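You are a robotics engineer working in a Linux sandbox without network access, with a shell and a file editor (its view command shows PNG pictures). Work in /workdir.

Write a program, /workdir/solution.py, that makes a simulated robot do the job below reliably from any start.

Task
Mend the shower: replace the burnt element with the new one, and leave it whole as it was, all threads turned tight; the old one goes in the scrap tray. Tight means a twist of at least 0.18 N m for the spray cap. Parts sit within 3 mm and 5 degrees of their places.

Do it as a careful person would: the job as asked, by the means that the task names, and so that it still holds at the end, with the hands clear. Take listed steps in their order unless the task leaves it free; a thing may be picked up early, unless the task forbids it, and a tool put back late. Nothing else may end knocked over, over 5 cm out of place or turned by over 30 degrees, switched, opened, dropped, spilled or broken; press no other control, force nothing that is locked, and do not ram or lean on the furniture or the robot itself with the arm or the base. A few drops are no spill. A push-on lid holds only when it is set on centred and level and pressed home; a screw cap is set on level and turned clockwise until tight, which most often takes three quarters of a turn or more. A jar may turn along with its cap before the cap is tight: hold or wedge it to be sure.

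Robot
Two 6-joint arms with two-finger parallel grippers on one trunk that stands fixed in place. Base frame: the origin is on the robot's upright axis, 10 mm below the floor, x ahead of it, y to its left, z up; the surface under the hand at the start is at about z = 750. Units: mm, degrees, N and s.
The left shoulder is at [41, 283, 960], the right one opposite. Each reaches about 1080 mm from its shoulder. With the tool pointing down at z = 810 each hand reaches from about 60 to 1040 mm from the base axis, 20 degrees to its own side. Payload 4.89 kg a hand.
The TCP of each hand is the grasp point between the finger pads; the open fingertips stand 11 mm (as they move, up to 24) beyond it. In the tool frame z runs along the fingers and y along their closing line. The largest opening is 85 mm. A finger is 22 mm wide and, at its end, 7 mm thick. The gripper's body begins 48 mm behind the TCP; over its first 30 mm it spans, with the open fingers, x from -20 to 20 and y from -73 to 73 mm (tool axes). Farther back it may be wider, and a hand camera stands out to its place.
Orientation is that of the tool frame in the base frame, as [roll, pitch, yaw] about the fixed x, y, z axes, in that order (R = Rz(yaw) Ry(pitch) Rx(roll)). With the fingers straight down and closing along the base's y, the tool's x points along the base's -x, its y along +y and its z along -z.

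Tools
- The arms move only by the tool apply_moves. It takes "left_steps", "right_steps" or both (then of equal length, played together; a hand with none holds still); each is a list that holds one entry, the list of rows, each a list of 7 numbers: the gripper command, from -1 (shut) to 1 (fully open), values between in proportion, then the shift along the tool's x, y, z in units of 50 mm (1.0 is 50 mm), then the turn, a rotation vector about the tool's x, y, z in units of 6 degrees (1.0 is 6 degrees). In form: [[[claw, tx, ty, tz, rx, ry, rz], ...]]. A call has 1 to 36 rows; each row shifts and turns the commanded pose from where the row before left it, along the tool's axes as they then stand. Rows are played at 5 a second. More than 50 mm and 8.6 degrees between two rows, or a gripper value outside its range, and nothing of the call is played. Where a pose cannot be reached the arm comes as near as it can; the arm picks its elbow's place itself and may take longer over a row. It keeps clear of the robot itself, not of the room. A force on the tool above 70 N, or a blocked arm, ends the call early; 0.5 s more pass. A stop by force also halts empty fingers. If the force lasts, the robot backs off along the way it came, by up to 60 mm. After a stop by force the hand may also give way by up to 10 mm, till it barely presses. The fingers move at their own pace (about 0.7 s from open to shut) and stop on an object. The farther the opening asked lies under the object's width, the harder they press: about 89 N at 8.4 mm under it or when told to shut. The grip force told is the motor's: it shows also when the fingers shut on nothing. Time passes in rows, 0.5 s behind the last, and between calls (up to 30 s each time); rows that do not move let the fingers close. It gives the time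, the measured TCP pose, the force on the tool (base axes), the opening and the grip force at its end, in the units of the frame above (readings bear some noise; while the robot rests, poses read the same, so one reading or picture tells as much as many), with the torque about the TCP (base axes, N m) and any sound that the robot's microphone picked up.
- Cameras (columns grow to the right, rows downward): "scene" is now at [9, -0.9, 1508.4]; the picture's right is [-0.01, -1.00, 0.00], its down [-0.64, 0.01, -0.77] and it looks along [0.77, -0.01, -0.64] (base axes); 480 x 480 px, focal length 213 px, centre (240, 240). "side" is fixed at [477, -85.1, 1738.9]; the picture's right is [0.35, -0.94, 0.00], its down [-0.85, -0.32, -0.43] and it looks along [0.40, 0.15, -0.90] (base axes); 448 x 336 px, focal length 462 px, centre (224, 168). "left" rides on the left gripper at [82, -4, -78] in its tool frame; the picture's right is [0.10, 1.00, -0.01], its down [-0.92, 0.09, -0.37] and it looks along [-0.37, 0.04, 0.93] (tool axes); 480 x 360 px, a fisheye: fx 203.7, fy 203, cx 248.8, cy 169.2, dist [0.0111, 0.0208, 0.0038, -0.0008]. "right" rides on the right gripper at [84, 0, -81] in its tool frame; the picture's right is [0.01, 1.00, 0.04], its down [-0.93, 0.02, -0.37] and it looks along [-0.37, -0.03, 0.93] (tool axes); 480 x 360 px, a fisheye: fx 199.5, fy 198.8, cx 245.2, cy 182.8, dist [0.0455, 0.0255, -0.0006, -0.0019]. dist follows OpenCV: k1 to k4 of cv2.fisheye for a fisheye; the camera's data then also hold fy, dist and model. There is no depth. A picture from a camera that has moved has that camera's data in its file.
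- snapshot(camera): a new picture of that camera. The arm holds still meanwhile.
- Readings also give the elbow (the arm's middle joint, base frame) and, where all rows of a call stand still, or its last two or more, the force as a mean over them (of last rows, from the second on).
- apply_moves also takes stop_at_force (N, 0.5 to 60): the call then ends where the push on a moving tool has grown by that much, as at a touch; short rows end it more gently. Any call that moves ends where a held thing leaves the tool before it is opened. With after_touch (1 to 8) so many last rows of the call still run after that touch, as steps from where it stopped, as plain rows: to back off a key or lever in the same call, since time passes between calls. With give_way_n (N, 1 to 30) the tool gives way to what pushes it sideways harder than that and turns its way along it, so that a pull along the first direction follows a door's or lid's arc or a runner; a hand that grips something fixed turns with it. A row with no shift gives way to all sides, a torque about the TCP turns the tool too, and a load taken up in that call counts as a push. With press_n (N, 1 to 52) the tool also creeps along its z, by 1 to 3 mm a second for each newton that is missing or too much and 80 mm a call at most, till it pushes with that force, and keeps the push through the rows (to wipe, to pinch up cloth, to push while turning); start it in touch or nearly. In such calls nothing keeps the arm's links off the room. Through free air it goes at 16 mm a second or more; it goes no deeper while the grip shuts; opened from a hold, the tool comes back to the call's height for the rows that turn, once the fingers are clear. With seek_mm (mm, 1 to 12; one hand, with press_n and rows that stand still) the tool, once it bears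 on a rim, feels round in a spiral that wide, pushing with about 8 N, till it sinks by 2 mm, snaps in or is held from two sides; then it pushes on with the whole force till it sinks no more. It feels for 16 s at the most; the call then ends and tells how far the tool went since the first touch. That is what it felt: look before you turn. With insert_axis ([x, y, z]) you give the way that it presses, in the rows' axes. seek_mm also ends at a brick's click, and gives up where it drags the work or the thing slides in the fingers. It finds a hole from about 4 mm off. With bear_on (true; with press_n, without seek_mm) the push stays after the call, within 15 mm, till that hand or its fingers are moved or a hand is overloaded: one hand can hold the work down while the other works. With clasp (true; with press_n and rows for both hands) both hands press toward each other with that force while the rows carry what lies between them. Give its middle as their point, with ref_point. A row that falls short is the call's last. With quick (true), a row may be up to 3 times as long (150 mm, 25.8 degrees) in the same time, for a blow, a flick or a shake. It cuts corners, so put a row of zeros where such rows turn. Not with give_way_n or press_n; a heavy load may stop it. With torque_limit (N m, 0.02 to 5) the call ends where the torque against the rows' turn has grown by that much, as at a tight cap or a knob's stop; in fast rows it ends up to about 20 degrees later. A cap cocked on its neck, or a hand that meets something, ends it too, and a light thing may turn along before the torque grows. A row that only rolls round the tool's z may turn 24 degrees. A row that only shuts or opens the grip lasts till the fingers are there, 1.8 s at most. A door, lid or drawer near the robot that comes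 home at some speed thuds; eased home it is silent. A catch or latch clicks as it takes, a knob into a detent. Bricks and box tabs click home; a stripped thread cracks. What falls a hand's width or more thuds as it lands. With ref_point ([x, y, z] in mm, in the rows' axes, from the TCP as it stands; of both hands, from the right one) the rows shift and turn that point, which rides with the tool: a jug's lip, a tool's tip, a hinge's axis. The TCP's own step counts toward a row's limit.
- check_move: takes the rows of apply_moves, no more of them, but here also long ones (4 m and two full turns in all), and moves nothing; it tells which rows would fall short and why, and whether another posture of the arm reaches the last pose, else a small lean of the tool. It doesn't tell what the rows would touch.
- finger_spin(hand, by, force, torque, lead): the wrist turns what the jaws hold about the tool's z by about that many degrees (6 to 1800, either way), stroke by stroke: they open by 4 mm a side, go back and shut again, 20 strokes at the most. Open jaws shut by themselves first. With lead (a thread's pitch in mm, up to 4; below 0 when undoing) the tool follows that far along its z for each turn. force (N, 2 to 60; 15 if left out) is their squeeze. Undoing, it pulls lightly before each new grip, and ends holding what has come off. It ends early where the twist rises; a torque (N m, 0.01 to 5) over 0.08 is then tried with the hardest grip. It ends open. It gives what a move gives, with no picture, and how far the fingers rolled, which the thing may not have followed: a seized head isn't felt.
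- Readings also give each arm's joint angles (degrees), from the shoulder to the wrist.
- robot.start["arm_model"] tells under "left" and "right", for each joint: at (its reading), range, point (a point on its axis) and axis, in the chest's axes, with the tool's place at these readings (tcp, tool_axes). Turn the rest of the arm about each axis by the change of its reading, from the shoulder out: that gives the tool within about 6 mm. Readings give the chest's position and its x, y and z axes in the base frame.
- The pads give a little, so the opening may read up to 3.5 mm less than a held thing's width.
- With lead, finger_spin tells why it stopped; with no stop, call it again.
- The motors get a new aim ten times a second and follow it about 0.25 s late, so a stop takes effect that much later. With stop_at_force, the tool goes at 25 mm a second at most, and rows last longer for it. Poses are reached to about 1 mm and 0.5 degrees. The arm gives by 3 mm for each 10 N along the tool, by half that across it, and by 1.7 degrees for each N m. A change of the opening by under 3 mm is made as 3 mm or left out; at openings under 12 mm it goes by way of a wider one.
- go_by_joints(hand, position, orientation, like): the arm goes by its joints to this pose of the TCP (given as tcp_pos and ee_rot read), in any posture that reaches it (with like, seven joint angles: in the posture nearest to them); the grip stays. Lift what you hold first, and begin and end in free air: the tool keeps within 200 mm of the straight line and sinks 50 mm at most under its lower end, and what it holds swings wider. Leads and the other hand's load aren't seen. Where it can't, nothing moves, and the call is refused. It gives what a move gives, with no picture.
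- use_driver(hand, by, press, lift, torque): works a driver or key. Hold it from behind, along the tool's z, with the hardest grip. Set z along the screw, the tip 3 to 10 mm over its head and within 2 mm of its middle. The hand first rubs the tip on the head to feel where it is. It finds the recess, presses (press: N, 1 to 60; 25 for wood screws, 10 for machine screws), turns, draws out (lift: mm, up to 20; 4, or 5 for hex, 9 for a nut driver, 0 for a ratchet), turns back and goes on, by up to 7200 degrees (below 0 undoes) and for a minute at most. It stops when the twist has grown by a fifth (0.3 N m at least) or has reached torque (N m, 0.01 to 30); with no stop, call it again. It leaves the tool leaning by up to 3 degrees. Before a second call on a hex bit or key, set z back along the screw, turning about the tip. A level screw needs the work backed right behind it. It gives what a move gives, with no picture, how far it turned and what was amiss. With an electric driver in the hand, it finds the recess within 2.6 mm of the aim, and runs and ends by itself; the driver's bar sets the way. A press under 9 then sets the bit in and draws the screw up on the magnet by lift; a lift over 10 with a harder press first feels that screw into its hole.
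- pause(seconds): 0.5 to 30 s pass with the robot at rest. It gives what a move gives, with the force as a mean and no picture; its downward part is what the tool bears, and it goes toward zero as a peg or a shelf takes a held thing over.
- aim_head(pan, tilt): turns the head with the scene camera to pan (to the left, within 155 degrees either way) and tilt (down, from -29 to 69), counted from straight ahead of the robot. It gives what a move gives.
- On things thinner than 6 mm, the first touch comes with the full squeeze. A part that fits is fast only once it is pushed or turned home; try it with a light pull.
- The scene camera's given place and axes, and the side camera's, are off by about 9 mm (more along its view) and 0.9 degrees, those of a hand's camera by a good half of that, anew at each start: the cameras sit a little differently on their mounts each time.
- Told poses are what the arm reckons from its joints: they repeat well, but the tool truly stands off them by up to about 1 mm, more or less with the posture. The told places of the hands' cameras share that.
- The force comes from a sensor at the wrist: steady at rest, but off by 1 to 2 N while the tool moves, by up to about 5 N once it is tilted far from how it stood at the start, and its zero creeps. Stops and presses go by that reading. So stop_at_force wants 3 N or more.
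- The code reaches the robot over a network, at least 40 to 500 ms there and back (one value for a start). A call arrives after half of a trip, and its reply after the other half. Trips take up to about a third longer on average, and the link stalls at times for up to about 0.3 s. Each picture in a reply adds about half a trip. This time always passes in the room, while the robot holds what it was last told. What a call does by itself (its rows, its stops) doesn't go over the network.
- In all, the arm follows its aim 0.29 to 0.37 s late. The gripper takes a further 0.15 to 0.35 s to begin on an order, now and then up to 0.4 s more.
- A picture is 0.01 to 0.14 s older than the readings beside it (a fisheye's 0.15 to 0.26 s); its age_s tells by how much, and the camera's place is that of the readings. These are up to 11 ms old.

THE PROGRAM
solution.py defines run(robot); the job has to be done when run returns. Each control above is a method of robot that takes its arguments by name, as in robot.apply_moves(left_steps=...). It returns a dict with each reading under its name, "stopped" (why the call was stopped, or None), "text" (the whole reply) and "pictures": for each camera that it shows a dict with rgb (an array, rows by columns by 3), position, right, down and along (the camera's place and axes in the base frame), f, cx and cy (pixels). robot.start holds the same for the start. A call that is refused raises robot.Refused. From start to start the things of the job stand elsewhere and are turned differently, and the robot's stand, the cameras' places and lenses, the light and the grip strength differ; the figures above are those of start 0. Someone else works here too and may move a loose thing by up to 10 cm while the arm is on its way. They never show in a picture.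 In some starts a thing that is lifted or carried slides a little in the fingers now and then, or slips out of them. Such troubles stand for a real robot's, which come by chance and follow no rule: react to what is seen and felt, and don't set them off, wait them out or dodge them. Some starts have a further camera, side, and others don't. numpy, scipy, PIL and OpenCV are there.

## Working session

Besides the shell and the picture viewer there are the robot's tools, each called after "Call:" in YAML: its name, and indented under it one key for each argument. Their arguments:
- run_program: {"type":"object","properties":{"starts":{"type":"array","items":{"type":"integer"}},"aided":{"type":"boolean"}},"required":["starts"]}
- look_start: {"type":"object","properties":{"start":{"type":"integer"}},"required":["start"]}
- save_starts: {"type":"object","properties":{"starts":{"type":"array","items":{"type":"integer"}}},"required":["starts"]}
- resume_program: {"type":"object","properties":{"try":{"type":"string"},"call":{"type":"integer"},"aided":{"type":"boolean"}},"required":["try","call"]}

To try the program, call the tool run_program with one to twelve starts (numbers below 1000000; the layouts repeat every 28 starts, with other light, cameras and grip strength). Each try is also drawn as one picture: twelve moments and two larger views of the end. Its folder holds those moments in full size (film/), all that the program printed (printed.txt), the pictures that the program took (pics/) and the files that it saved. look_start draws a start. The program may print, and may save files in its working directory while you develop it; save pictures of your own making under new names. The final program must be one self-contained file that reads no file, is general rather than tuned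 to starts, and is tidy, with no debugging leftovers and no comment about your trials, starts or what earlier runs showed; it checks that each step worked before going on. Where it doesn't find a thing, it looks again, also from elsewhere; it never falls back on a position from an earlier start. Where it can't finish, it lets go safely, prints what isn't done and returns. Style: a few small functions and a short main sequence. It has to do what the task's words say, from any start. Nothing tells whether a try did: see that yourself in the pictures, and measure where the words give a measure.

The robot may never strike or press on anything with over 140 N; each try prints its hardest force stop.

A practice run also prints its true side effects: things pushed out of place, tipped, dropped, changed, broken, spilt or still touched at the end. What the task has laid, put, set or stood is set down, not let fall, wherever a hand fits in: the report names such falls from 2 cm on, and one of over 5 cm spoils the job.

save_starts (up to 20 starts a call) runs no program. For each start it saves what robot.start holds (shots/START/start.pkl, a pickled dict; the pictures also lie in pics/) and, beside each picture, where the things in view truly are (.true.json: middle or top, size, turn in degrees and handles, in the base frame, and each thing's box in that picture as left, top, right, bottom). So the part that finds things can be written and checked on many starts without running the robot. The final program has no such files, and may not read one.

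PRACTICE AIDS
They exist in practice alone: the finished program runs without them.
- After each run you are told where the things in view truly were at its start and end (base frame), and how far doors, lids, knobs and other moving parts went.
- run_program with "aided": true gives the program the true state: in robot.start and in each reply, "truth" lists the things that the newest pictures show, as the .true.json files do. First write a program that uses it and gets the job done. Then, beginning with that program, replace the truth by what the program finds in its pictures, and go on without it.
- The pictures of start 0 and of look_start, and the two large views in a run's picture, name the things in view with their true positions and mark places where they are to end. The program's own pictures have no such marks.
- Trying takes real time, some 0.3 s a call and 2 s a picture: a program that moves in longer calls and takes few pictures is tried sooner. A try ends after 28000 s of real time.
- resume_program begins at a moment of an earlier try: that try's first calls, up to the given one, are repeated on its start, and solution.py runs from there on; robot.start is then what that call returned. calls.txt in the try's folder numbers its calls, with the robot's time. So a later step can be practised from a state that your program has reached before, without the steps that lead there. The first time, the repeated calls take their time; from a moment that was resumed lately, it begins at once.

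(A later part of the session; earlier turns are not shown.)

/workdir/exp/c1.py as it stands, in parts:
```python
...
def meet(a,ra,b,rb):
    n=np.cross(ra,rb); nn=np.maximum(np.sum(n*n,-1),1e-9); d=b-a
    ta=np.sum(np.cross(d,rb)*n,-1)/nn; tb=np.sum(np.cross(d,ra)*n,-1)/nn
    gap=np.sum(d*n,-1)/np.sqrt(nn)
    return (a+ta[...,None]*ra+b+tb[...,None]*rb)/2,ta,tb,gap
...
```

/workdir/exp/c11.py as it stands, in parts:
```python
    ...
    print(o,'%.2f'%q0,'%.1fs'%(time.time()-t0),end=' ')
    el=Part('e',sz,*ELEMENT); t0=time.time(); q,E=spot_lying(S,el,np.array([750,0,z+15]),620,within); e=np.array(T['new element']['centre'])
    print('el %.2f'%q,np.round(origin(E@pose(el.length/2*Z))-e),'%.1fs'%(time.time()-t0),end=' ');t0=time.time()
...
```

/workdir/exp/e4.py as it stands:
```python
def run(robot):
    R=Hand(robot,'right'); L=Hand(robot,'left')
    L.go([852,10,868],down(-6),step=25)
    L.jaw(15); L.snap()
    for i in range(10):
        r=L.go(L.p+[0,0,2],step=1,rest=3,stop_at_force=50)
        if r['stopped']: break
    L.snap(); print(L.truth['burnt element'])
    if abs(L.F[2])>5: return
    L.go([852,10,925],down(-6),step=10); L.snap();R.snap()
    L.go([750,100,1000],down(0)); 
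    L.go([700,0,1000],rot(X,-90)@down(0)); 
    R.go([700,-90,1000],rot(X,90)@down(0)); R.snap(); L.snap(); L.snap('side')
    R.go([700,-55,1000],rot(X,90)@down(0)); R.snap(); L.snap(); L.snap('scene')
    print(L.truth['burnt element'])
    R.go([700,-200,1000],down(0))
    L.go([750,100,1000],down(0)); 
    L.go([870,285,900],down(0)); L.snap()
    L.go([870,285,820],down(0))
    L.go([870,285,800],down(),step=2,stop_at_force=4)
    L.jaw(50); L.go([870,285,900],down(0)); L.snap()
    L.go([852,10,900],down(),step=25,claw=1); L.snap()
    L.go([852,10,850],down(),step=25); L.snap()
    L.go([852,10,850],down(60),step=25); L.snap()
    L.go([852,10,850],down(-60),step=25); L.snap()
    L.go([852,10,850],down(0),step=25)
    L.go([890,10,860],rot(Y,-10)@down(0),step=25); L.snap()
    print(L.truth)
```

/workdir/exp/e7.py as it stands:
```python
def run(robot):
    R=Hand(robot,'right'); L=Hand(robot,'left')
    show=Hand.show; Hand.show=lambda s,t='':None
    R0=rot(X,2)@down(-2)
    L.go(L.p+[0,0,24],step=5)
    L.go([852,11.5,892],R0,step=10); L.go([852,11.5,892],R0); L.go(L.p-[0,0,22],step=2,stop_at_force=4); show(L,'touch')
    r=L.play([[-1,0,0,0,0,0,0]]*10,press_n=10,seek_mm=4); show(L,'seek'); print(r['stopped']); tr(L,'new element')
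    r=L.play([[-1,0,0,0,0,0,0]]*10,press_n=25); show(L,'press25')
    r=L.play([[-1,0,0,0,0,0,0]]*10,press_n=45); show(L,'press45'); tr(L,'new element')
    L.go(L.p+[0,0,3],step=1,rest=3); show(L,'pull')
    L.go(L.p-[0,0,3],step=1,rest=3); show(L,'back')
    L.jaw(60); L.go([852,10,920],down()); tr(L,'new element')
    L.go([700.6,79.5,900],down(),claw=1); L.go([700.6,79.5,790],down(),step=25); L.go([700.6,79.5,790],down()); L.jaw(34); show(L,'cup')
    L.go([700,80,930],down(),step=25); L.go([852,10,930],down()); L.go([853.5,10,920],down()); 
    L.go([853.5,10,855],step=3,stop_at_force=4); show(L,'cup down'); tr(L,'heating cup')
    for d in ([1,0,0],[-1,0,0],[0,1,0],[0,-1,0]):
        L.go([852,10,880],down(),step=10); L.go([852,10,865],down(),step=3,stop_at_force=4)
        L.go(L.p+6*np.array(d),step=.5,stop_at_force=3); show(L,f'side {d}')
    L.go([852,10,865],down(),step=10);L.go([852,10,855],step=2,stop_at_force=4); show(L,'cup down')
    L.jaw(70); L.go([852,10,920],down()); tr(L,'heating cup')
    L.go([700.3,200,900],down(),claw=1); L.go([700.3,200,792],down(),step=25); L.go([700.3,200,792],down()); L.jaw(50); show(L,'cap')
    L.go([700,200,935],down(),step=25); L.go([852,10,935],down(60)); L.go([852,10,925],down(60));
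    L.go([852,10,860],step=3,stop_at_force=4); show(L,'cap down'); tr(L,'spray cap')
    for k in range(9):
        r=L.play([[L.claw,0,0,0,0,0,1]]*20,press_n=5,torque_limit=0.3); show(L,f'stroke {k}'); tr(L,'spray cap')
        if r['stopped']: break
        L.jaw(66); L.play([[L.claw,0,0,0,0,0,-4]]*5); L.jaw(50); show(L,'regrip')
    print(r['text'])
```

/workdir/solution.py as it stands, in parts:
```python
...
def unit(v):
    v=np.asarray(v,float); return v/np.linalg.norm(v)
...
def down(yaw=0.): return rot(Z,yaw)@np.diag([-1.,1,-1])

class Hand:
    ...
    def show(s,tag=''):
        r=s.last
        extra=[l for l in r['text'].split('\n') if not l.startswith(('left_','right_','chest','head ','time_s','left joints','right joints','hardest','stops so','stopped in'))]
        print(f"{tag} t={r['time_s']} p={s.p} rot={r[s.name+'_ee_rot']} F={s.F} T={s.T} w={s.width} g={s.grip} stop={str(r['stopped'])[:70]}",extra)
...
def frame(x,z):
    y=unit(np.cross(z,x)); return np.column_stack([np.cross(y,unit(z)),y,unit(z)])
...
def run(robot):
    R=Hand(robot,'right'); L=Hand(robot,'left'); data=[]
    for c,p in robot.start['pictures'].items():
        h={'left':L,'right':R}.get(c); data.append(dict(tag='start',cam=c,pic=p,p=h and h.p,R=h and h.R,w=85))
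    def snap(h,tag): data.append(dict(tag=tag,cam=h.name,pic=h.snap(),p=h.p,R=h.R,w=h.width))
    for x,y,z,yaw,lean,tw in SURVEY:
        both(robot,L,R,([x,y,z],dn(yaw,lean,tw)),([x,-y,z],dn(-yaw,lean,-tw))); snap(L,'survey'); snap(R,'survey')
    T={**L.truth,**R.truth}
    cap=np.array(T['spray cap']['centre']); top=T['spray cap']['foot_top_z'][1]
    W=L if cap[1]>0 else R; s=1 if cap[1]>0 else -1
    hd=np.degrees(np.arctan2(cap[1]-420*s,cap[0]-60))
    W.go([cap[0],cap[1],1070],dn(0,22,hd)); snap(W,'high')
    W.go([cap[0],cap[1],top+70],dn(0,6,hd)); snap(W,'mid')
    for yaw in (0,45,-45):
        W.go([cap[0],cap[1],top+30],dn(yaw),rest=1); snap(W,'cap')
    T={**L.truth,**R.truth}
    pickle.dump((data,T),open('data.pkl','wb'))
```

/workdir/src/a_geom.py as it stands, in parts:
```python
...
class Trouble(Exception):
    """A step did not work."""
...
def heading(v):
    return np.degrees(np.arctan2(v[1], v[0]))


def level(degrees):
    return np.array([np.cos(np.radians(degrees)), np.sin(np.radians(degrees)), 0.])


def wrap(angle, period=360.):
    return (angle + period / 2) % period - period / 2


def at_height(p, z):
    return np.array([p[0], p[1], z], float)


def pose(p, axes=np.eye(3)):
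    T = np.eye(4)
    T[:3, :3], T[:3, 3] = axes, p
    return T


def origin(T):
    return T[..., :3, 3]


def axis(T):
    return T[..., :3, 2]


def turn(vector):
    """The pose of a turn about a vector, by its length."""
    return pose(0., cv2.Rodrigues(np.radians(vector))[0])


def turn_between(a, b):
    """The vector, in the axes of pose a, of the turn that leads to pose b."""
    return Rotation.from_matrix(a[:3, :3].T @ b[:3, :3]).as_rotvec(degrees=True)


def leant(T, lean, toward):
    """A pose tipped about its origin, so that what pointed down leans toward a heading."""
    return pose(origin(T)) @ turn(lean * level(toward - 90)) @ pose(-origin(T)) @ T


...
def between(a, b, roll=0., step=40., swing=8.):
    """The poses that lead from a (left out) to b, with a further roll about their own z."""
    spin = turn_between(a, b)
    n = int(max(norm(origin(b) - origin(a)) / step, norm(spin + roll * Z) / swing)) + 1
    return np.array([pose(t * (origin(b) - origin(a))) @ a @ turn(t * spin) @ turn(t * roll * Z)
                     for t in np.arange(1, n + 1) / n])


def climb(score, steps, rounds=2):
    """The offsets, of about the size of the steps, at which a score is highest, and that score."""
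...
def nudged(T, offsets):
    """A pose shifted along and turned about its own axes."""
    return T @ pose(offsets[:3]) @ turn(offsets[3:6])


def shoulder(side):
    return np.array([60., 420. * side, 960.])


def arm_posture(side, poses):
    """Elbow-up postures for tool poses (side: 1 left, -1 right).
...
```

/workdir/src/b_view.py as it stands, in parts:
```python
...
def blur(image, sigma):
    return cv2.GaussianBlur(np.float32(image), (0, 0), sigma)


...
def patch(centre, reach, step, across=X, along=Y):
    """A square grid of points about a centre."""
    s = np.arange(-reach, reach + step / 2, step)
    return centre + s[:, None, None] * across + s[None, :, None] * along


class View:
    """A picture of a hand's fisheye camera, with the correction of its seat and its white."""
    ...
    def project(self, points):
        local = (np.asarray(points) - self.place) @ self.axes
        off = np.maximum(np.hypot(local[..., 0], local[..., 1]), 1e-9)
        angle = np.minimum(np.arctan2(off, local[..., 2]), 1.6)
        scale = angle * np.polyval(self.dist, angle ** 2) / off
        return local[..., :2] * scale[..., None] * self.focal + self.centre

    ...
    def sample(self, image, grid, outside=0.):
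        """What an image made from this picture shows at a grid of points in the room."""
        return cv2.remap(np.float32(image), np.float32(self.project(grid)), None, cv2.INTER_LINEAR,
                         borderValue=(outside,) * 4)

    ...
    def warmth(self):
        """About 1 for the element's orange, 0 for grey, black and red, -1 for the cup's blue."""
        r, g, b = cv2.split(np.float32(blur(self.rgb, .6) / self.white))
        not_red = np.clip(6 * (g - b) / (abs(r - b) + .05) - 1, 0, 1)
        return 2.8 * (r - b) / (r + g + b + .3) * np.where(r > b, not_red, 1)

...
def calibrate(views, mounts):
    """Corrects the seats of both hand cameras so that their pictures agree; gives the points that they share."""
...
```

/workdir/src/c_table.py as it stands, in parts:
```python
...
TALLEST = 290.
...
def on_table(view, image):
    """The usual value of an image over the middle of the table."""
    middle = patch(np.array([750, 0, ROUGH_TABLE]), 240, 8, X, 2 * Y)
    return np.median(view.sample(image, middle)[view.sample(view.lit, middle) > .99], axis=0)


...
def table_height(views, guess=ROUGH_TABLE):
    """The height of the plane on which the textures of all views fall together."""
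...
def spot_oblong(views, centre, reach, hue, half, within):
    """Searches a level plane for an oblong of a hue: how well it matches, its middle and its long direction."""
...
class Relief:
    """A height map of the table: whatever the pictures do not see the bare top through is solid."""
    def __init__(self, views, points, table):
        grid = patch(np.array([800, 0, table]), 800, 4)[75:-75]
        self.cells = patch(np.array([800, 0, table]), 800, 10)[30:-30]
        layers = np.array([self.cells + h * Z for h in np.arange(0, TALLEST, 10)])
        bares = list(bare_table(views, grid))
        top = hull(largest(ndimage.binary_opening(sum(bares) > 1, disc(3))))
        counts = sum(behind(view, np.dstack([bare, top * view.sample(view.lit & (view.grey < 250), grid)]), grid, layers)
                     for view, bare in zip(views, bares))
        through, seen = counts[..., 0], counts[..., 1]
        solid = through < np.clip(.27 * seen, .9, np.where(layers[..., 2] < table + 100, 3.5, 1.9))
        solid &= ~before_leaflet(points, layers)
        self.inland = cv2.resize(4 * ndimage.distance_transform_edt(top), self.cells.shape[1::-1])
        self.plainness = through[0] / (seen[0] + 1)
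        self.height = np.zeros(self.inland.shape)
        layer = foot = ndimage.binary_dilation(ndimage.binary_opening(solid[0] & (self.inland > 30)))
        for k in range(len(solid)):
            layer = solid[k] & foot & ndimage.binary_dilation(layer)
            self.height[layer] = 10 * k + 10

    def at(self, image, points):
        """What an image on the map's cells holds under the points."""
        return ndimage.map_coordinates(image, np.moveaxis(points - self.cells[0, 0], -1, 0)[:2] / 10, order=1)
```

```bash
cd /workdir; python3 - <<'E'
s=open('src/b_view.py').read()
s=s.replace('''        not_red = np.clip(6 * (g - b) / (abs(r - b) + .05) - 1, 0, 1)
        return 2.8 * (r - b) / (r + g + b + .3) * np.where(r > b, not_red, 1)''','''        return 2.8 * (r - b) / (r + g + b + .3)''').replace("0 for grey, black and red,","0 for grey and black,")
open('src/b_view.py','w').write(s)
s=open('src/c_table.py').read()
s=s.replace('''        for k in range(len(solid)):
            layer = solid[k] & foot & ndimage.binary_dilation(layer)
            self.height[layer] = 10 * k + 10
''','''        for k in range(len(solid)):
            layer = solid[k] & foot & ndimage.binary_dilation(layer)
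            self.height[layer] = 10 * k + 10

    def settle(self, middle, along, half, height):
        """Puts a known height in the place of the estimate, over an oblong."""
        flat = self.cells - middle
        self.height[(abs(flat @ along) < half[0]) & (abs(flat @ np.cross(Z, along)) < half[1])] = height
        self.air = 10 * ndimage.distance_transform_edt(np.arange(0, 450, 10) > self.height[..., None])

    def distance(self, points):
        index = np.moveaxis(points - self.cells[0, 0], -1, 0) / 10
        return ndimage.map_coordinates(self.air, index, order=1, mode='nearest')

    def within(self, points):
        return self.at(self.inland, points) > 10
''')
open('src/c_table.py','w').write(s)
E
cat > src/d_parts.py <<'E'


# ---------------------------------------------------------------- the parts, by their looks

SPRAY_HOLES = np.array([r * level(360 * k / n) for r, n in ((6, 6), (13, 12), (20, 24)) for k in range(n)])
CIRCLE = np.array([level(a) for a in range(0, 360, 15)])
PINS = 6.5 * np.array([X, -X])
STANDING, LYING, GRIPPED = (2, 2, 0, 0, 0, 0), (0, 3, 3, 8, 0, 0), (2, 0, 2, 0, 3, 0)


def placed(T, points):
    return points @ T[:3, :3].T + origin(T)


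class Part:
    """A round part of the shower. Its pieces are cylinders: from, to (counted from its top), radius, tone."""

    def __init__(self, size):
        self.size, self.pose = size, None
        self.length *= size
        self.pieces = np.array(self.pieces) * [size, size, size, 1]
        self.width, self.radius = 2 * self.pieces[0, 2], self.pieces[:, 2].max()
        self.to_middle = pose(self.length / 2 * Z)

    @property
    def middle(self):
        return origin(self.pose @ self.to_middle)

    def lying(self, middle, degrees):
        return frame(middle, Z, level(degrees)) @ inv(self.to_middle)

    def drawing(self, view, T, corner, shape):
        """The part's tones as a view would show them, three times enlarged."""
        canvas, eye = np.zeros(shape, np.float32), (view.place - origin(T)) @ axis(T)
        for start, end, radius, tone in sorted(self.pieces, key=lambda p: -abs(np.clip(eye, p[0], p[1]) - eye)):
            rims = placed(T, np.vstack([radius * CIRCLE + start * Z, radius * CIRCLE + end * Z]))
            outline = cv2.convexHull(np.int32(16 * (3 * (view.project(rims) - corner) + 1)))
            cv2.fillConvexPoly(canvas, outline, tone, shift=4)
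        return canvas

    def fit(self, views, T, steps):
        """How well the part matches the views (up to 1) at its best pose near T, and that pose."""
        middle, crops = T @ self.to_middle, []
        for view in views:
            half = int(view.focal[0] * (self.length / 2 + 22) / norm(origin(middle) - view.place))
            centre = np.rint(view.project(origin(middle)))
            crop = cv2.getRectSubPix(np.float32(self.tone(view)), (2 * half + 1,) * 2, centre)
            crops.append((view, centre - half, cv2.resize(crop, None, fx=3, fy=3)))

        def score(x):
            total = 0
            for view, corner, crop in crops:
                drawn = self.drawing(view, nudged(middle, x) @ inv(self.to_middle), corner, crop.shape)
                near = cv2.dilate(drawn, np.ones((19, 19), np.uint8)) > 0
                a, b = drawn[near], crop[near]
                if len(a):
                    total += np.mean((a - a.mean()) * b) / (a.std() * np.hypot(b.std(), .1) + 1e-9)
            return total / len(crops)

        x, match = climb(score, steps)
        return match, nudged(middle, x) @ inv(self.to_middle)

    def spot(self, views, centre, reach, within):
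        """The pose, on its side on the table about a centre, in which the part matches the views best."""
        grid, flat, found = patch(centre + self.radius * Z, reach, 1.5), patch(0 * Z, 45, 1.5), []
        weights = [view.sample(view.lit, grid) / norm(grid - view.place, axis=-1) ** 4 + 1e-16 for view in views]
        image = np.average([view.sample(self.tone(view), grid) for view in views], axis=0, weights=weights)
        image = np.float32(image * within(grid))
        for degrees in range(0, 360, 15):
            along, across = flat @ level(degrees) + self.length / 2, abs(flat @ level(degrees + 90))
            stencil = blur(sum(t * ((along > a) & (along <= b) & (across < r)) for a, b, r, t in self.pieces), 1.3)
            near = (along > -10) & (along < self.pieces[-1, 1] + 10) & (across < self.radius + 10)
            stencil = np.float32((stencil - stencil[near].mean()) * near)
            mean, square = (cv2.filter2D(i, -1, np.float32(near / near.sum())) for i in (image, image ** 2))
            match = cv2.filter2D(image, -1, stencil / norm(stencil)) / np.sqrt(square - mean ** 2 + .01)
            found.append((match.max(), self.lying(grid.reshape(-1, 3)[match.argmax()], degrees)))
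        return max(found, key=lambda f: f[0])[1]

    def find(self, views, centre, reach, within):
        """Searches the table about a centre: how well the part matches, and its pose."""
        T = self.spot(views, centre, reach, within)
        middle = origin(T @ self.to_middle)
        guesses = [(T, LYING), (self.lying(middle, heading(-axis(T))), LYING),
                   (down(at_height(middle, centre[2] + self.length)), STANDING)]
        views = sorted(views, key=lambda v: norm(v.place - middle) / (v.sample(v.lit, patch(middle, 30, 10)).mean() + .01))
        return max((self.fit(views[:3], *guess) for guess in guesses), key=lambda f: f[0])


class Element(Part):
    name, length, squeeze, depth = 'new element', 57., 8, -8
    pieces = [(0, 13, 11.5, 1), (13, 42.5, 10.8, .35), (42.5, 46.7, 13, 1)]

    def tone(self, view):
        return np.clip(view.warmth, 0, 1)

    def pin_marks(self, view, T):
        """How much brass a view shows where the pins would be, for each of 180 degrees of roll."""
        r, g, _ = cv2.split(blur(view.rgb, .6) / view.white)
        brass = g - .5 * r
        pins = self.size * np.vstack([PINS + z * Z for z in np.arange(49, 56.5)])
        points = np.array([placed(T @ turn(roll * Z), pins) for roll in range(180)])
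        return view.sample(blur(brass, .8) - blur(brass, 3), points).mean(1)


class BurntElement(Element):
    name, depth = 'burnt element', -5

    def tone(self, view):
        return np.clip(1.5 - 3 * view.grey / view.white.mean(), 0, 1)


class Cup(Part):
    name, length, squeeze, depth = 'heating cup', 55., 4, 12
    pieces = [(0, 55, 19, 1)]

    def tone(self, view):
        return np.clip(-1.6 * view.warmth - .1, 0, 1)


class Cap(Part):
    name, length, squeeze, depth = 'spray cap', 62., 5, 16
    pieces = [(0, 62, 27.5, 1)]

    def fit(self, views, T, steps):
        match, T, _ = spot_holes(views[0], T, 12, [self.size])
        return match, fit_holes(views, T, self.size, [*np.divide(steps[:5], 3), 2, 0])[0]

    def find(self, views, centre, reach, within):
        return max((spot_holes(view, down(centre + self.length * Z), reach, [self.size])[:2] for view in views),
                   key=lambda f: f[0])


def spot_holes(view, T, reach, sizes):
    """Searches the plane of a pose for the cap's spray holes: how well they match, their pose and size."""
    grid, found = patch(origin(T), reach + 25, .5, T[:3, 0], T[:3, 1]), []
    shade = blur(np.log(view.sample(view.grey, grid) + 5), 1.8)
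    xx, xy, yy = (cv2.Sobel(shade, -1, a, b) for a, b in ((2, 0), (1, 1), (0, 2)))
    dots = blur(np.tanh(np.maximum((xx + yy) / 2 - np.hypot((xx - yy) / 2, xy), 0) / .018), 1.2)
    for size, spin in itertools.product(sizes, range(-28, 30, 4)):
        stencil = np.zeros((101, 101), np.float32)
        stencil[tuple(np.int32(50.5 + 2 * size * placed(turn(spin * Z), SPRAY_HOLES)).T[:2])] = .11
        _, match, _, (col, row) = cv2.minMaxLoc(cv2.filter2D(dots, -1, blur(stencil, 1.5) - blur(stencil, 4)))
        found.append((match, pose(grid[row, col], T[:3, :3]) @ turn(spin * Z), size))
    return max(found, key=lambda f: f[0])


def fit_holes(views, T, size, steps):
    """The cap's pose and size at which its spray holes lie best on the dark dots."""
    shades = [np.log(view.grey + 5) for view in views]
    darks = [np.minimum(blur(shade, 2.5) - blur(shade, .8), .3) for shade in shades]

    def score(x):
        holes = placed(nudged(T, x), SPRAY_HOLES[None] * (size + x[6]))
        return np.mean([view.sample(dark, holes) for view, dark in zip(views, darks)])

    x, _ = climb(score, steps, 3)
    return nudged(T, x), size + x[6]


def nearest_to_rays(views, points):
    """The point at which the rays from the views through their points meet."""
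    squares = [np.eye(3) - np.outer(*[unit(p - view.place)] * 2) for view, p in zip(views, points)]
    return np.linalg.solve(sum(squares), sum(square @ p for square, p in zip(squares, points)))


def fit_socket(views, T, size):
    """How well the socket's two brass rings match near a pose, and their pose, with x along their line."""
    def score(x, T):
        rings, holes = (placed(nudged(T, x), size * (PINS[:, None] + r * CIRCLE)) for r in (2.8, .8))
        return np.mean([view.sample(glow, rings) - view.sample(glow, holes) for view, glow in zip(views, glows)])

    glows = [np.clip(blur(view.rgb / view.white @ [1, 0, -.8], .5), 0, .3) for view in views]
    tries = [nudged(T, [x, y, z, 0, 0, roll]) for x, y, z, roll in
             itertools.product((-1, 1), (-1, 1), np.arange(-6, 7, 1.5), range(0, 180, 10))]
    T = max(tries, key=lambda T: score(np.zeros(6), T))
    x, match = climb(lambda x: score(x, T), [.6, .6, 1, 0, 0, 5], 3)
    return match, nudged(T, x)
E
cat > src/e_hand.py <<'E'


# ---------------------------------------------------------------- the arms

OPEN = 85.
HAND_BALLS = [(0, 45, -60, 30), (0, -45, -60, 30), (0, 0, -90, 42), (0, 0, -135, 48), (0, 0, -185, 48),
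              (-35, 0, -80, 25), (84, 0, -85, 30), (45, 0, -110, 30)]


class Hand:
    """An arm with its gripper and camera; load is the part that it holds, hold that part's pose in the tool."""

    def __init__(self, bench, name, side, mount):
        self.bench, self.name, self.side, self.mount = bench, name, side, mount
        self.white, self.opening, self.load, self.hold = np.ones(3, np.float32), OPEN, None, None
        self.read(bench.robot.start)

    def read(self, reply):
        axes = Rotation.from_euler('xyz', reply[f'{self.name}_ee_rot'], degrees=True).as_matrix()
        self.pose = pose(reply[f'{self.name}_tcp_pos'], axes)
        self.force, self.torque, self.width, self.grip = (
            np.array(reply[f'{self.name}_{key}']) for key in ('contact_force', 'torque', 'gripper_width', 'grasp_force'))

    def play(self, poses=(), rest=2, **options):
        """Moves through the poses, then rests for some rows; tells why it stopped early, if it did."""
        claw, path = self.opening / 42.5 - 1, [self.pose, *poses]
        rows = [[claw, *origin(inv(a) @ b) / 50, *turn_between(a, b) / 6] for a, b in zip(path, path[1:])]
        rows = np.array(rows + [[claw, 0, 0, 0, 0, 0, 0]] * rest)
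        self.heard = ''
        for some in np.array_split(rows, (len(rows) + 35) // 36):
            reply = self.bench.robot.apply_moves(**{f'{self.name}_steps': [some.tolist()]}, **options)
            self.heard += ''.join(line for line in reply['text'].splitlines() if 'heard' in line)
            self.bench.read(reply)
            if reply['stopped']:
                return reply['stopped']

    def follow(self, poses):
        """Moves through free air and settles on the last pose."""
        stopped = self.play(poses)
        if not stopped and (norm(origin(self.pose - poses[-1])) > .4 or norm(turn_between(self.pose, poses[-1])) > .3):
            stopped = self.play(between(self.pose, poses[-1]))
        if stopped:
            raise Trouble(f'the {self.name} arm was {stopped}')

    def move(self, goal):
        self.follow(self.route(self.pose, goal))

    def feel(self, goal, force=5., step=4.):
        """Creeps toward a pose; tells whether it met something on the way."""
        return bool(self.play(between(self.pose, goal, step=step), rest=1, stop_at_force=force))

    def jaws(self, opening):
        self.opening = min(opening, OPEN)
        self.play(rest=3)

    def grasp(self, part):
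        self.jaws(part.width - part.squeeze)
        if self.grip < 5 or self.width > 2 * part.radius + 4:
            self.release(part)
            raise Trouble(f'the fingers did not get hold of the {part.name}')
        self.load, self.hold = part, inv(self.pose) @ part.pose

    def release(self, part):
        self.load = None
        self.jaws(2 * part.radius + 14)

    def look(self):
        return View(self.bench.robot.snapshot(camera=self.name)['pictures'][self.name], self.mount, self.white)

    def balls(self, poses, whole=True):
        """Centres and radii of balls that cover the arm; if whole, its fingers and load too."""
        own = list(HAND_BALLS)
        if whole:
            own += [(0, s * (self.opening / 2 + y), z, 18) for s in (1, -1) for y, z in ((4, 8), (15, -25))]
            if self.load:
                own.append((*origin(self.hold @ self.load.to_middle), np.hypot(self.load.radius, self.load.length / 2)))
        own, links = np.array(own, float), arm_posture(self.side, poses)[1]
        forearm = np.linspace(links[:, 0], links[:, 1], 7, axis=1)
        centres = origin(poses)[:, None] + np.einsum('nij,bj->nbi', poses[:, :3, :3], own[:, :3])
        return np.concatenate([centres, forearm, links[:, 2:]], axis=1), np.r_[own[:, 3], [58] * 9]

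    def room(self, poses, whole=True):
        """The free space around the arm at each pose; far below zero where the pose is out of reach."""
        centres, radii = self.balls(poses, whole)
        free = self.bench.relief.distance(centres)
        for part in self.bench.loose_parts():
            gap = norm(centres - part.middle, axis=-1) - np.hypot(part.radius, part.length / 2)
            at_work = ~np.bool_(whole) & (norm(origin(poses) - part.middle, axis=-1, keepdims=True) < 60)
            free = np.where(at_work, free, np.minimum(free, gap))
        if whole:
            other = self.bench.other(self)
            theirs, sizes = other.balls(other.pose[None])
            free = np.minimum(free, np.min(norm(centres[:, :, None] - theirs[0], axis=-1) - sizes, axis=-1))
        slack = arm_posture(self.side, poses)[0]
        return np.where(slack > 0, np.min(free - radii, axis=1), slack - 200)

    def easiest(self, options, back=0., whole=False):
        """Of (cost, pose) options the best pose that has room, also some way back along its z; else None."""
        costs, poses = map(np.array, zip(*options))
        room = np.minimum(self.room(poses, whole), self.room(poses @ pose(-back * Z), whole))
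        best = np.argmin(costs + np.maximum(30 - room, 0) ** 2 / 100)
        return poses[best] if room[best] > -5 else None

    def outward(self, point):
        return heading(point - shoulder(self.side))

    def raised(self, T, z):
        """A pose lifted to a height, and leant outward as far as the arm needs for that."""
        T = pose(max(z - T[2, 3], 0) * Z) @ T
        tries = np.array([leant(T, lean, self.outward(origin(T))) for lean in range(0, 60, 4)])
        return tries[np.argmax(np.minimum(arm_posture(self.side, tries)[0], 6))]

    def route(self, *stations):
        """Straight legs through the stations, with the wrist rolling the way that its range allows."""
        legs = []
        for a, b in zip(stations, stations[1:]):
            roll = arm_posture(self.side, np.array([a, *between(a, b)]))[2]
            legs.append(between(a, b, roll[-1] - np.unwrap(roll, period=360)[-1], 30))
        return np.concatenate(legs)

    def travel(self, goal):
        """Goes to a pose by the lowest arch that is clear."""
        lowest = self.bench.table + (170 if norm(origin(goal - self.pose)[:2]) > 120 else 50)
        routes = [self.route(self.pose, self.raised(self.pose, z), self.raised(goal, z), goal)
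                  for z in np.arange(lowest, self.bench.table + TALLEST + 150, 30)]
        route = min(routes, key=lambda r: np.sum(np.maximum(25 - self.room(r), 0) ** 2) + 10 * len(r))
        if self.room(route).min() < min(0, *self.room(np.array([self.pose, goal]))) - 20:
            raise Trouble(f'the {self.name} arm has no clear way')
        self.follow(route)

    def rest(self):
        self.travel(down([480, 400 * self.side, self.bench.table + TALLEST + 100]))

    def look_at(self, point):
        """A picture from as nearly above a point as there is room for."""
        options = [(far / 40 + lean / 8 + norm(turn_between(self.pose, down(point, yaw))) / 90,
                    leant(down(point, yaw), lean, self.outward(point)) @ pose([-70, 0, -far]))
                   for far in (120, 170, 230, 300) for lean in (0, 15, 30, 45) for yaw in range(0, 360, 30)]
        goal = self.easiest(options, whole=True)
        if goal is None:
            raise Trouble(f'the {self.name} camera cannot get over the place')
        self.travel(goal)
        return self.look()


class Bench:
    """The robot and all that it has found out about the work."""

    def __init__(self, robot):
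        self.robot, self.mounts, self.parts = robot, np.zeros((2, 6)), []
        self.hands = Hand(self, 'left', 1, self.mounts[0]), Hand(self, 'right', -1, self.mounts[1])

    def other(self, hand):
        return self.hands[hand is self.hands[0]]

    def nearer(self, point):
        return self.hands[int(point[1] < 0)]

    def holder(self, part):
        return next((hand for hand in self.hands if hand.load is part), None)

    def loose_parts(self):
        return [part for part in self.parts if part.pose is not None and not self.holder(part)]

    def read(self, reply):
        for hand in self.hands:
            hand.read(reply)
        for hand in self.hands:
            part = hand.load
            if part:
                part.pose = hand.pose @ hand.hold
                if hand.grip < 4:
                    hand.load = part.pose = None
                    raise Trouble(f'the {part.name} slipped out of the fingers')
E
cat > src/f_handling.py <<'E'


# ---------------------------------------------------------------- finding and handling the parts

SURVEY = [(640, 130, 1120, 25, 0, 0), (810, 150, 1100, 0, -8, 0), (880, 300, 1100, -90, 15, 0),
          (900, 480, 1110, -140, 20, 0), (780, 480, 1110, 0, 35, 90), (600, 330, 1130, 0, 40, -90)]
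MATCH = .6


def survey(bench):
    """Pictures of the whole table from both hands, taken high above it."""
    views = []
    for (x, y, z, yaw, lean, toward), hand in itertools.product(SURVEY, bench.hands):
        hand.move(leant(down([x, hand.side * y, z], hand.side * yaw), lean, hand.side * toward))
        views.append(hand.look())
    return views


def locate(bench, part, hand=None):
    """Finds a part on the table: near where it was, else by a new survey."""
    for _ in range(3):
        if part.pose is None:
            for each in bench.hands:
                each.rest()
            part.pose = part.find(survey(bench), np.array([750, 0, bench.table]), 680, bench.relief.within)[1]
            hand = None
        place = at_height(part.middle, bench.table)
        hand = hand or bench.nearer(place)
        bench.other(hand).rest()
        match, found = part.find([hand.look_at(part.middle)], place, 150, bench.relief.within)
        part.pose = found if match > MATCH else None
        if match > MATCH and norm((part.middle - place)[:2]) < 35:
            return
    raise Trouble(f'the {part.name} was not found')


def top_grips(hand, part):
    """Ways to take a standing part from above."""
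    if axis(part.pose)[2] > -.9:
        return None
    place = origin(part.pose) - part.depth * Z
    return hand.easiest([(abs(yaw) / 60, down(place, yaw)) for yaw in range(-170, 180, 10)], 60)


def side_grips(hand, part, ways=(1,)):
    """Ways to take a lying part across its middle, with its foot toward the camera (1) or away from it (-1)."""
    options = []
    for way, lean, swing in itertools.product(ways, range(0, 28, 4), (0, -45, 45, -90, 90)):
        T = leant(frame(part.middle, way * axis(part.pose), -Z), lean, hand.outward(part.middle) + swing)
        across = np.cross(axis(T), way * axis(part.pose))
        T = frame(part.middle, np.cross(across, axis(T)), axis(T))
        options.append((lean / 6 + 10 * abs(T[2, 1]) + (way < 0), T @ pose(-(14 + 18 * abs(T[2, 1])) * Z)))
    return hand.easiest(options, 50)


def pick(hand, part, grips, clear):
    """Takes a part off the table, looking at it again from above it and with the fingers around it."""
    steps = STANDING if axis(part.pose)[2] < -.9 else LYING
    grip = grips(hand, part)
    if grip is None:
        raise Trouble(f'the {hand.name} hand has no room to take the {part.name}')
    hand.opening = min(2 * part.radius + clear, OPEN)
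    hand.travel(grip @ pose(-50 * Z))
    for leeway in (15, 4):
        match, seen = part.fit([hand.look()], part.pose, steps)
        if match < MATCH or norm(origin(seen - part.pose)) > leeway:
            hand.move(grip @ pose(-50 * Z))
            raise Trouble(f'the {part.name} is no longer where it was')
        grip = (pose(origin(seen - part.pose)) if steps is STANDING else seen @ inv(part.pose)) @ grip
        part.pose = seen
        if leeway > 4:
            hand.move(grip @ pose(-50 * Z))
            if hand.feel(grip, 4):
                hand.move(hand.pose @ pose(-3 * Z))
    if norm(origin(hand.pose - grip)) > 10:
        hand.move(grip @ pose(-50 * Z))
        raise Trouble(f'the fingers did not get down beside the {part.name}')
    hand.grasp(part)
    hand.hold = in_jaws(hand.hold, part)
    hand.move(hand.pose @ pose(-45 * Z))


def in_jaws(hold, part):
    """A hold as the closed jaws make it: the part's axis midway between them, its y along the tool's."""
    along = unit(axis(hold) * [1, 0, 1])
    return frame(origin(hold @ part.to_middle) * [1, 0, 1], np.cross(Y, along), along) @ inv(part.to_middle)


def inspect(hand):
    """Looks how the load sits in the fingers; gives that hold, or None if it is not seen well."""
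    match, seen = hand.load.fit([hand.look()], hand.pose @ hand.hold, GRIPPED)
    return inv(hand.pose) @ seen if match > MATCH else None


def free_spots(bench, wish):
    """(cost, place) for places on the table that are well clear of all things, cheaper near a wish."""
    relief = bench.relief
    gap = 10 * ndimage.distance_transform_edt((relief.height == 0) & (blur(relief.plainness, 1.5) > .4))
    for part in bench.loose_parts():
        gap = np.minimum(gap, norm((relief.cells - part.middle)[..., :2], axis=-1) - part.radius)
    cost = norm((relief.cells - wish)[..., :2], axis=-1) / 80 - np.minimum(gap, 130) / 15 - np.minimum(relief.inland, 150) / 25
    fit = ((gap > 50) & (relief.inland > 70))[::3, ::3]
    return sorted(zip(cost[::3, ::3][fit], relief.cells[::3, ::3][fit]), key=lambda spot: spot[0])[:80]


def set_down(hand, goal):
    """Lowers the load to about a pose of the tool until it bears, lets go and draws back."""
    if goal is None:
        raise Trouble(f'there is no room to set the {hand.load.name} down')
    part = hand.load
    hand.travel(pose(40 * Z) @ goal)
    if not (hand.feel(pose(7 * Z) @ goal, 4) or hand.feel(pose(-12 * Z) @ goal, 4, 1.5)):
        raise Trouble(f'the {part.name} found nothing to stand on')
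    hand.release(part)
    hand.move(hand.pose @ pose(-50 * Z))


def park(hand):
    """Stands the load on a free place on the hand's own side."""
    bench, part = hand.bench, hand.load
    wish = np.array([660, bench.seat[1, 3] + 220 * hand.side, 0])
    options = [(cost + abs(yaw) / 60, down(place + part.length * Z, yaw) @ inv(hand.hold))
               for cost, place in free_spots(bench, wish) for yaw in (0, -45, 45, -90, 90)]
    set_down(hand, hand.easiest(options, 120))


def pass_over_table(hand, part):
    """Takes a lying part and lays it where the other hand can take it with ease."""
    bench = hand.bench
    pick(hand, part, functools.partial(side_grips, ways=(1, -1)), 14)
    options = [(cost + abs(wrap(way - 180)) / 60, part.lying(place + part.radius * Z, way))
               for cost, place in free_spots(bench, np.array([600, 0, 0])) for way in range(60, 301, 30)
               if norm((place - shoulder(-bench.worker.side))[:2]) < 850]
    flip = turn(180 * Z * (hand.hold[2, 0] > 0))
    set_down(hand, hand.easiest([(cost, T @ flip @ inv(hand.hold)) for cost, T in options], 60))


def meeting_place(bench):
    """Where over the table the hands can meet: the lowest place that has room for both arms."""
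    def cost(place):
        room = min(hand.room(np.array([facing(hand, place, lean, roll) @ pose(-back * Z) for lean in (45, 57)
                                       for roll in (-90, 0, 90) for back in (20, 100)]), False).min()
                   for hand in bench.hands)
        room = min(room, bench.relief.distance(place[None])[0] - 50)
        return place[2] + 20 * max(25 - room, 0) + 2 * max(130 - bench.relief.at(bench.relief.inland, place[None])[0], 0)

    return min((np.array([x, y, bench.table + z]) for x in (620, 560, 500, 440) for y in (0, -60, 60)
                for z in range(140, 380, 40)), key=cost)


def facing(hand, place, lean, roll=0.):
    """A tool pose that leans toward the other hand; at a roll of 90 the camera is underneath."""
    return leant(down(place), lean, -90 * hand.side) @ turn(roll * hand.side * Z)


def hand_over(giver, taker):
    """Passes the load between a hand that has it across its middle and one that has it by its top."""
    part, place = giver.load, meeting_place(giver.bench)
    by_top = taker if abs(axis(giver.hold)[2]) < .7 else giver
    across = giver.bench.other(by_top)
    target = facing(by_top, place, 45) @ inv(part.to_middle)
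    grips = {by_top: target @ pose(min(part.depth, -2) * Z),
             across: facing(across, origin(target @ pose(max(part.length / 2, min(part.depth, -2) + 36) * Z)), 45, 90)
             @ pose(-14 * Z)}
    shown = frame(origin(target), np.cross(grips[giver][:3, 1], axis(target)), axis(target))
    taker.rest()
    giver.travel(shown @ inv(giver.hold))
    taker.opening = min(2 * part.radius + 26, OPEN)
    taker.travel(grips[taker] @ pose(-70 * Z))
    if not isinstance(part, BurntElement):
        match, seen = part.fit([giver.look(), taker.look()], part.pose, (2, 1, 2, 0, 3, 0))
        if match < MATCH:
            raise Trouble(f'the {part.name} was not seen in the fingers')
        giver.hold = inv(giver.pose) @ seen
        giver.move(shown @ inv(giver.hold))
    if taker.feel(grips[taker], 6):
        taker.move(grips[taker] @ pose(-70 * Z))
        raise Trouble(f'the hands touched in passing the {part.name}')
    taker.move(grips[taker])
    taker.grasp(part)
    taker.hold = in_jaws(taker.hold, part)
    giver.release(part)
    giver.move(giver.pose @ pose(-80 * Z))


def measure_pins(hand):
    """Shows the element to the other camera from opposite sides; gives its hold, with x along its pins."""
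    part, other, place = hand.load, hand.bench.other(hand), meeting_place(hand.bench)
    flange = pose(part.pieces[-1, 1] * Z)
    hold = inspect(hand)
    if hold is None:
        raise Trouble(f'the {part.name} was not seen in the fingers')
    other.opening = OPEN
    centres, marks = [], 0
    for roll in (-90, 90):
        hand.move(facing(hand, place, 57, roll) @ pose(-(hold @ flange)[2, 3] * Z))
        other.move(facing(other, place, 57, 90) @ pose(-32 * Z))
        view = other.look()
        match, seen = part.fit([view], hand.pose @ hold, STANDING)
        if match < MATCH:
            raise Trouble(f'the pins of the {part.name} were not seen')
        centres.append(origin(inv(hand.pose) @ seen))
        marks = marks + part.pin_marks(view, seen)
    other.move(other.pose @ pose(-70 * Z))
    other.rest()
    return pose(np.mean(centres, axis=0), hold[:3, :3]) @ turn(np.argmax(marks) * Z)
E
cat > src/g_job.py <<'E'


# ---------------------------------------------------------------- the steps of the job

PITCH = 2.7
TIGHT = .45


def survey_table(bench):
    """find the shower, the tray and the new element"""
    views = survey(bench)
    for k, hand in enumerate(bench.hands):
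        hand.white[:] = np.median([on_table(view, view.rgb) for view in views[k::2]], axis=0)
    views += [View(bench.robot.start['pictures'][hand.name], hand.mount, hand.white) for hand in bench.hands]
    points = calibrate(views, bench.mounts)
    bench.views, bench.table = views, table_height(views)
    bench.relief = relief = Relief(views, points, bench.table)
    centre = np.array([800, 0, bench.table])
    is_board, board, along = spot_oblong(views, centre + 12 * Z, 700, 31, (112, 68), relief.within)
    is_tray, bench.tray, tray_along = spot_oblong(views, centre + 25 * Z, 700, 3, (75, 54), relief.within)
    if is_board < .25 or is_tray < .4:
        raise Trouble('the shower or the tray was not seen')
    bench.seat = down(at_height(board + 36 * along, bench.table + 135))
    relief.settle(bench.tray, tray_along, (110, 88), 35)
    relief.settle(board + 22 * along, along, (160, 92), 25)
    relief.settle(board - 40 * along, along, (80, 30), 70)
    relief.settle(board + 36 * along, along, (52, 52), 85)
    bench.worker = bench.nearer(origin(bench.seat))


def measure_shower(bench):
    """measure the shower"""
    hand = bench.worker
    bench.other(hand).rest()
    match, top, size = spot_holes(hand.look_at(origin(bench.seat)), bench.seat, 50, np.arange(.88, 1.13, .04))
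    if match < MATCH:
        raise Trouble('the spray cap was not seen')
    bench.yaws = free_yaws(hand, origin(top))
    views, tops = [], []
    for yaw in np.mean(bench.yaws) + min(np.ptp(bench.yaws) / 2, 90) * np.array([1, 0, -1]):
        hand.travel(down(origin(top) + 40 * Z, yaw))
        views.append(hand.look())
        tops.append(origin(spot_holes(views[-1], top, 20, size + np.array([-.03, 0, .03]))[1]))
    calibrate(bench.views + views, bench.mounts)
    bench.table = table_height(bench.views, bench.table)
    _, top, size = spot_holes(views[1], down(nearest_to_rays(views, tops)), 6, np.arange(.86, 1.15, .02))
    top, size = fit_holes(views, top, size, [.5, .5, .8, 0, 0, 2, .01])
    bench.seat = down(origin(top))
    bench.parts = bench.cap, bench.cup, bench.burnt, bench.new = [kind(size) for kind in (Cap, Cup, BurntElement, Element)]
    bench.cap.pose = bench.seat
    bench.new.pose = bench.new.find(bench.views, np.array([750, 0, bench.table]), 680, bench.relief.within)[1]


def free_yaws(hand, top):
    """The widest range of yaw, up to 240 degrees, through which a hand on the cap has room to turn."""
    yaws = np.arange(-200, 201, 10)
    room = np.min([hand.room(np.array([down(top + h * Z, yaw) for yaw in yaws]), False) for h in (-20, 40)], axis=0)
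    spans = [(a, b) for a in range(len(yaws)) for b in range(a + 6, min(a + 25, len(yaws)))]
    a, b = max(spans, key=lambda s: s[1] - s[0] + min(room[s[0]:s[1] + 1].min(), 12) - abs(sum(s) - 40) / 20)
    return yaws[a], yaws[b]


def twist(hand, yaw, **options):
    """Turns the cap about its axis to a yaw of the hand, following the thread."""
    start = wrap(heading(-hand.pose[:3, 0]) - np.mean(hand.bench.yaws)) + np.mean(hand.bench.yaws)
    place = at_height(origin(hand.bench.seat), hand.pose[2, 3])
    yaws = np.linspace(start, yaw, int(abs(yaw - start) / 7.5) + 2)[1:]
    return hand.play([down(place + PITCH * (y - start) / 360 * Z, y) for y in yaws], rest=1, **options)


def reach_in(hand, part, yaw):
    """Takes hold of a part that sits in the shower."""
    grip = down(origin(part.pose) - part.depth * Z, yaw)
    hand.opening = min(part.width + 28, OPEN)
    hand.travel(down(origin(part.pose) + 35 * Z, yaw))
    if hand.feel(grip):
        hand.move(down(origin(part.pose) + 35 * Z, yaw))
        raise Trouble(f'the fingers did not get down beside the {part.name}')
    hand.move(grip)
    hand.grasp(part)
    hand.hold = in_jaws(hand.hold, part)


def regrip(hand, part, yaw):
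    grip = down(at_height(origin(hand.bench.seat), part.pose[2, 3] - part.depth), yaw)
    hand.release(part)
    hand.move(grip)
    part.pose = grip @ pose(-part.depth * Z)
    hand.grasp(part)


def remove_cap(bench):
    """unscrew the spray cap"""
    hand, cap, (first, last) = bench.worker, bench.cap, bench.yaws
    reach_in(hand, cap, first)
    for turned in np.arange(1, 1800 / (last - first)) * (last - first):
        twist(hand, last)
        rest = hand.pose
        if turned > 300 and not hand.feel(pose(8 * Z) @ rest, 6, 1):
            break
        hand.move(rest)
        regrip(hand, cap, first)
    else:
        raise Trouble('the spray cap did not come loose')
    hand.feel(down(origin(bench.seat) + (cap.length + 2 - cap.depth) * Z, last), 10)
    inspect(hand)
    park(hand)


def remove_cup(bench):
    """lift the heating cup off"""
    hand, cup, yaw = bench.worker, bench.cup, np.mean(bench.yaws)
    cup.pose = bench.seat @ pose(7 * cup.size * Z)
    hand.opening = OPEN
    hand.travel(down(origin(cup.pose) + 35 * Z, yaw))
    match, cup.pose = cup.fit([hand.look()], cup.pose, (0, 0, 2, 0, 0, 0))
    if match < MATCH:
        raise Trouble('the heating cup was not seen')
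    bench.cup_seat = cup.pose
    reach_in(hand, cup, yaw)
    inspect(hand)
    if hand.feel(pose((cup.length + 3) * Z) @ hand.pose, 25):
        raise Trouble('the heating cup is stuck')
    inspect(hand)
    park(hand)


def pull_burnt(bench):
    """pull the burnt element out"""
    hand, burnt = bench.worker, bench.burnt
    burnt.pose = bench.cup_seat @ pose(7 * burnt.size * Z)
    reach_in(hand, burnt, np.mean(bench.yaws))
    if hand.feel(pose(35 * Z) @ hand.pose, 60, 3):
        raise Trouble('the burnt element is stuck')
    hand.look()


def tray_poses(hand):
    """A pose in which a hand lays its load in the tray, as flat as it can; or None."""
    bench, part = hand.bench, hand.load
    floor = at_height(bench.tray, bench.table + 4)
    if abs(axis(hand.hold)[2]) < .7:
        options = [(0, part.lying(floor + part.radius * Z, way)) for way in range(0, 360, 20)]
    else:
        options = [((55 - lean) / 5, leant(down(floor + 22 * level(way) + 5 * Z, way + roll), lean, way) @ pose(-part.length * Z))
                   for lean in (55, 45, 35, 25) for way in range(0, 360, 15) for roll in (180, 150, -150)]
    return hand.easiest([(cost, T @ inv(hand.hold)) for cost, T in options], 50)


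def scrap_burnt(bench):
    """lay the burnt element in the scrap tray"""
    hand = bench.holder(bench.burnt)
    if tray_poses(hand) is None:
        hand_over(hand, bench.other(hand))
        hand.rest()
        hand = bench.other(hand)
    for _ in range(3):
        was = bench.tray
        match, bench.tray, _ = spot_oblong([hand.look_at(was + 30 * Z)], was, 260, 3, (75, 54), bench.relief.within)
        if norm(bench.tray - was) < 20:
            break
    set_down(hand, tray_poses(hand))
    hand.look_at(bench.tray)


def measure_socket(bench):
    """find the socket's holes"""
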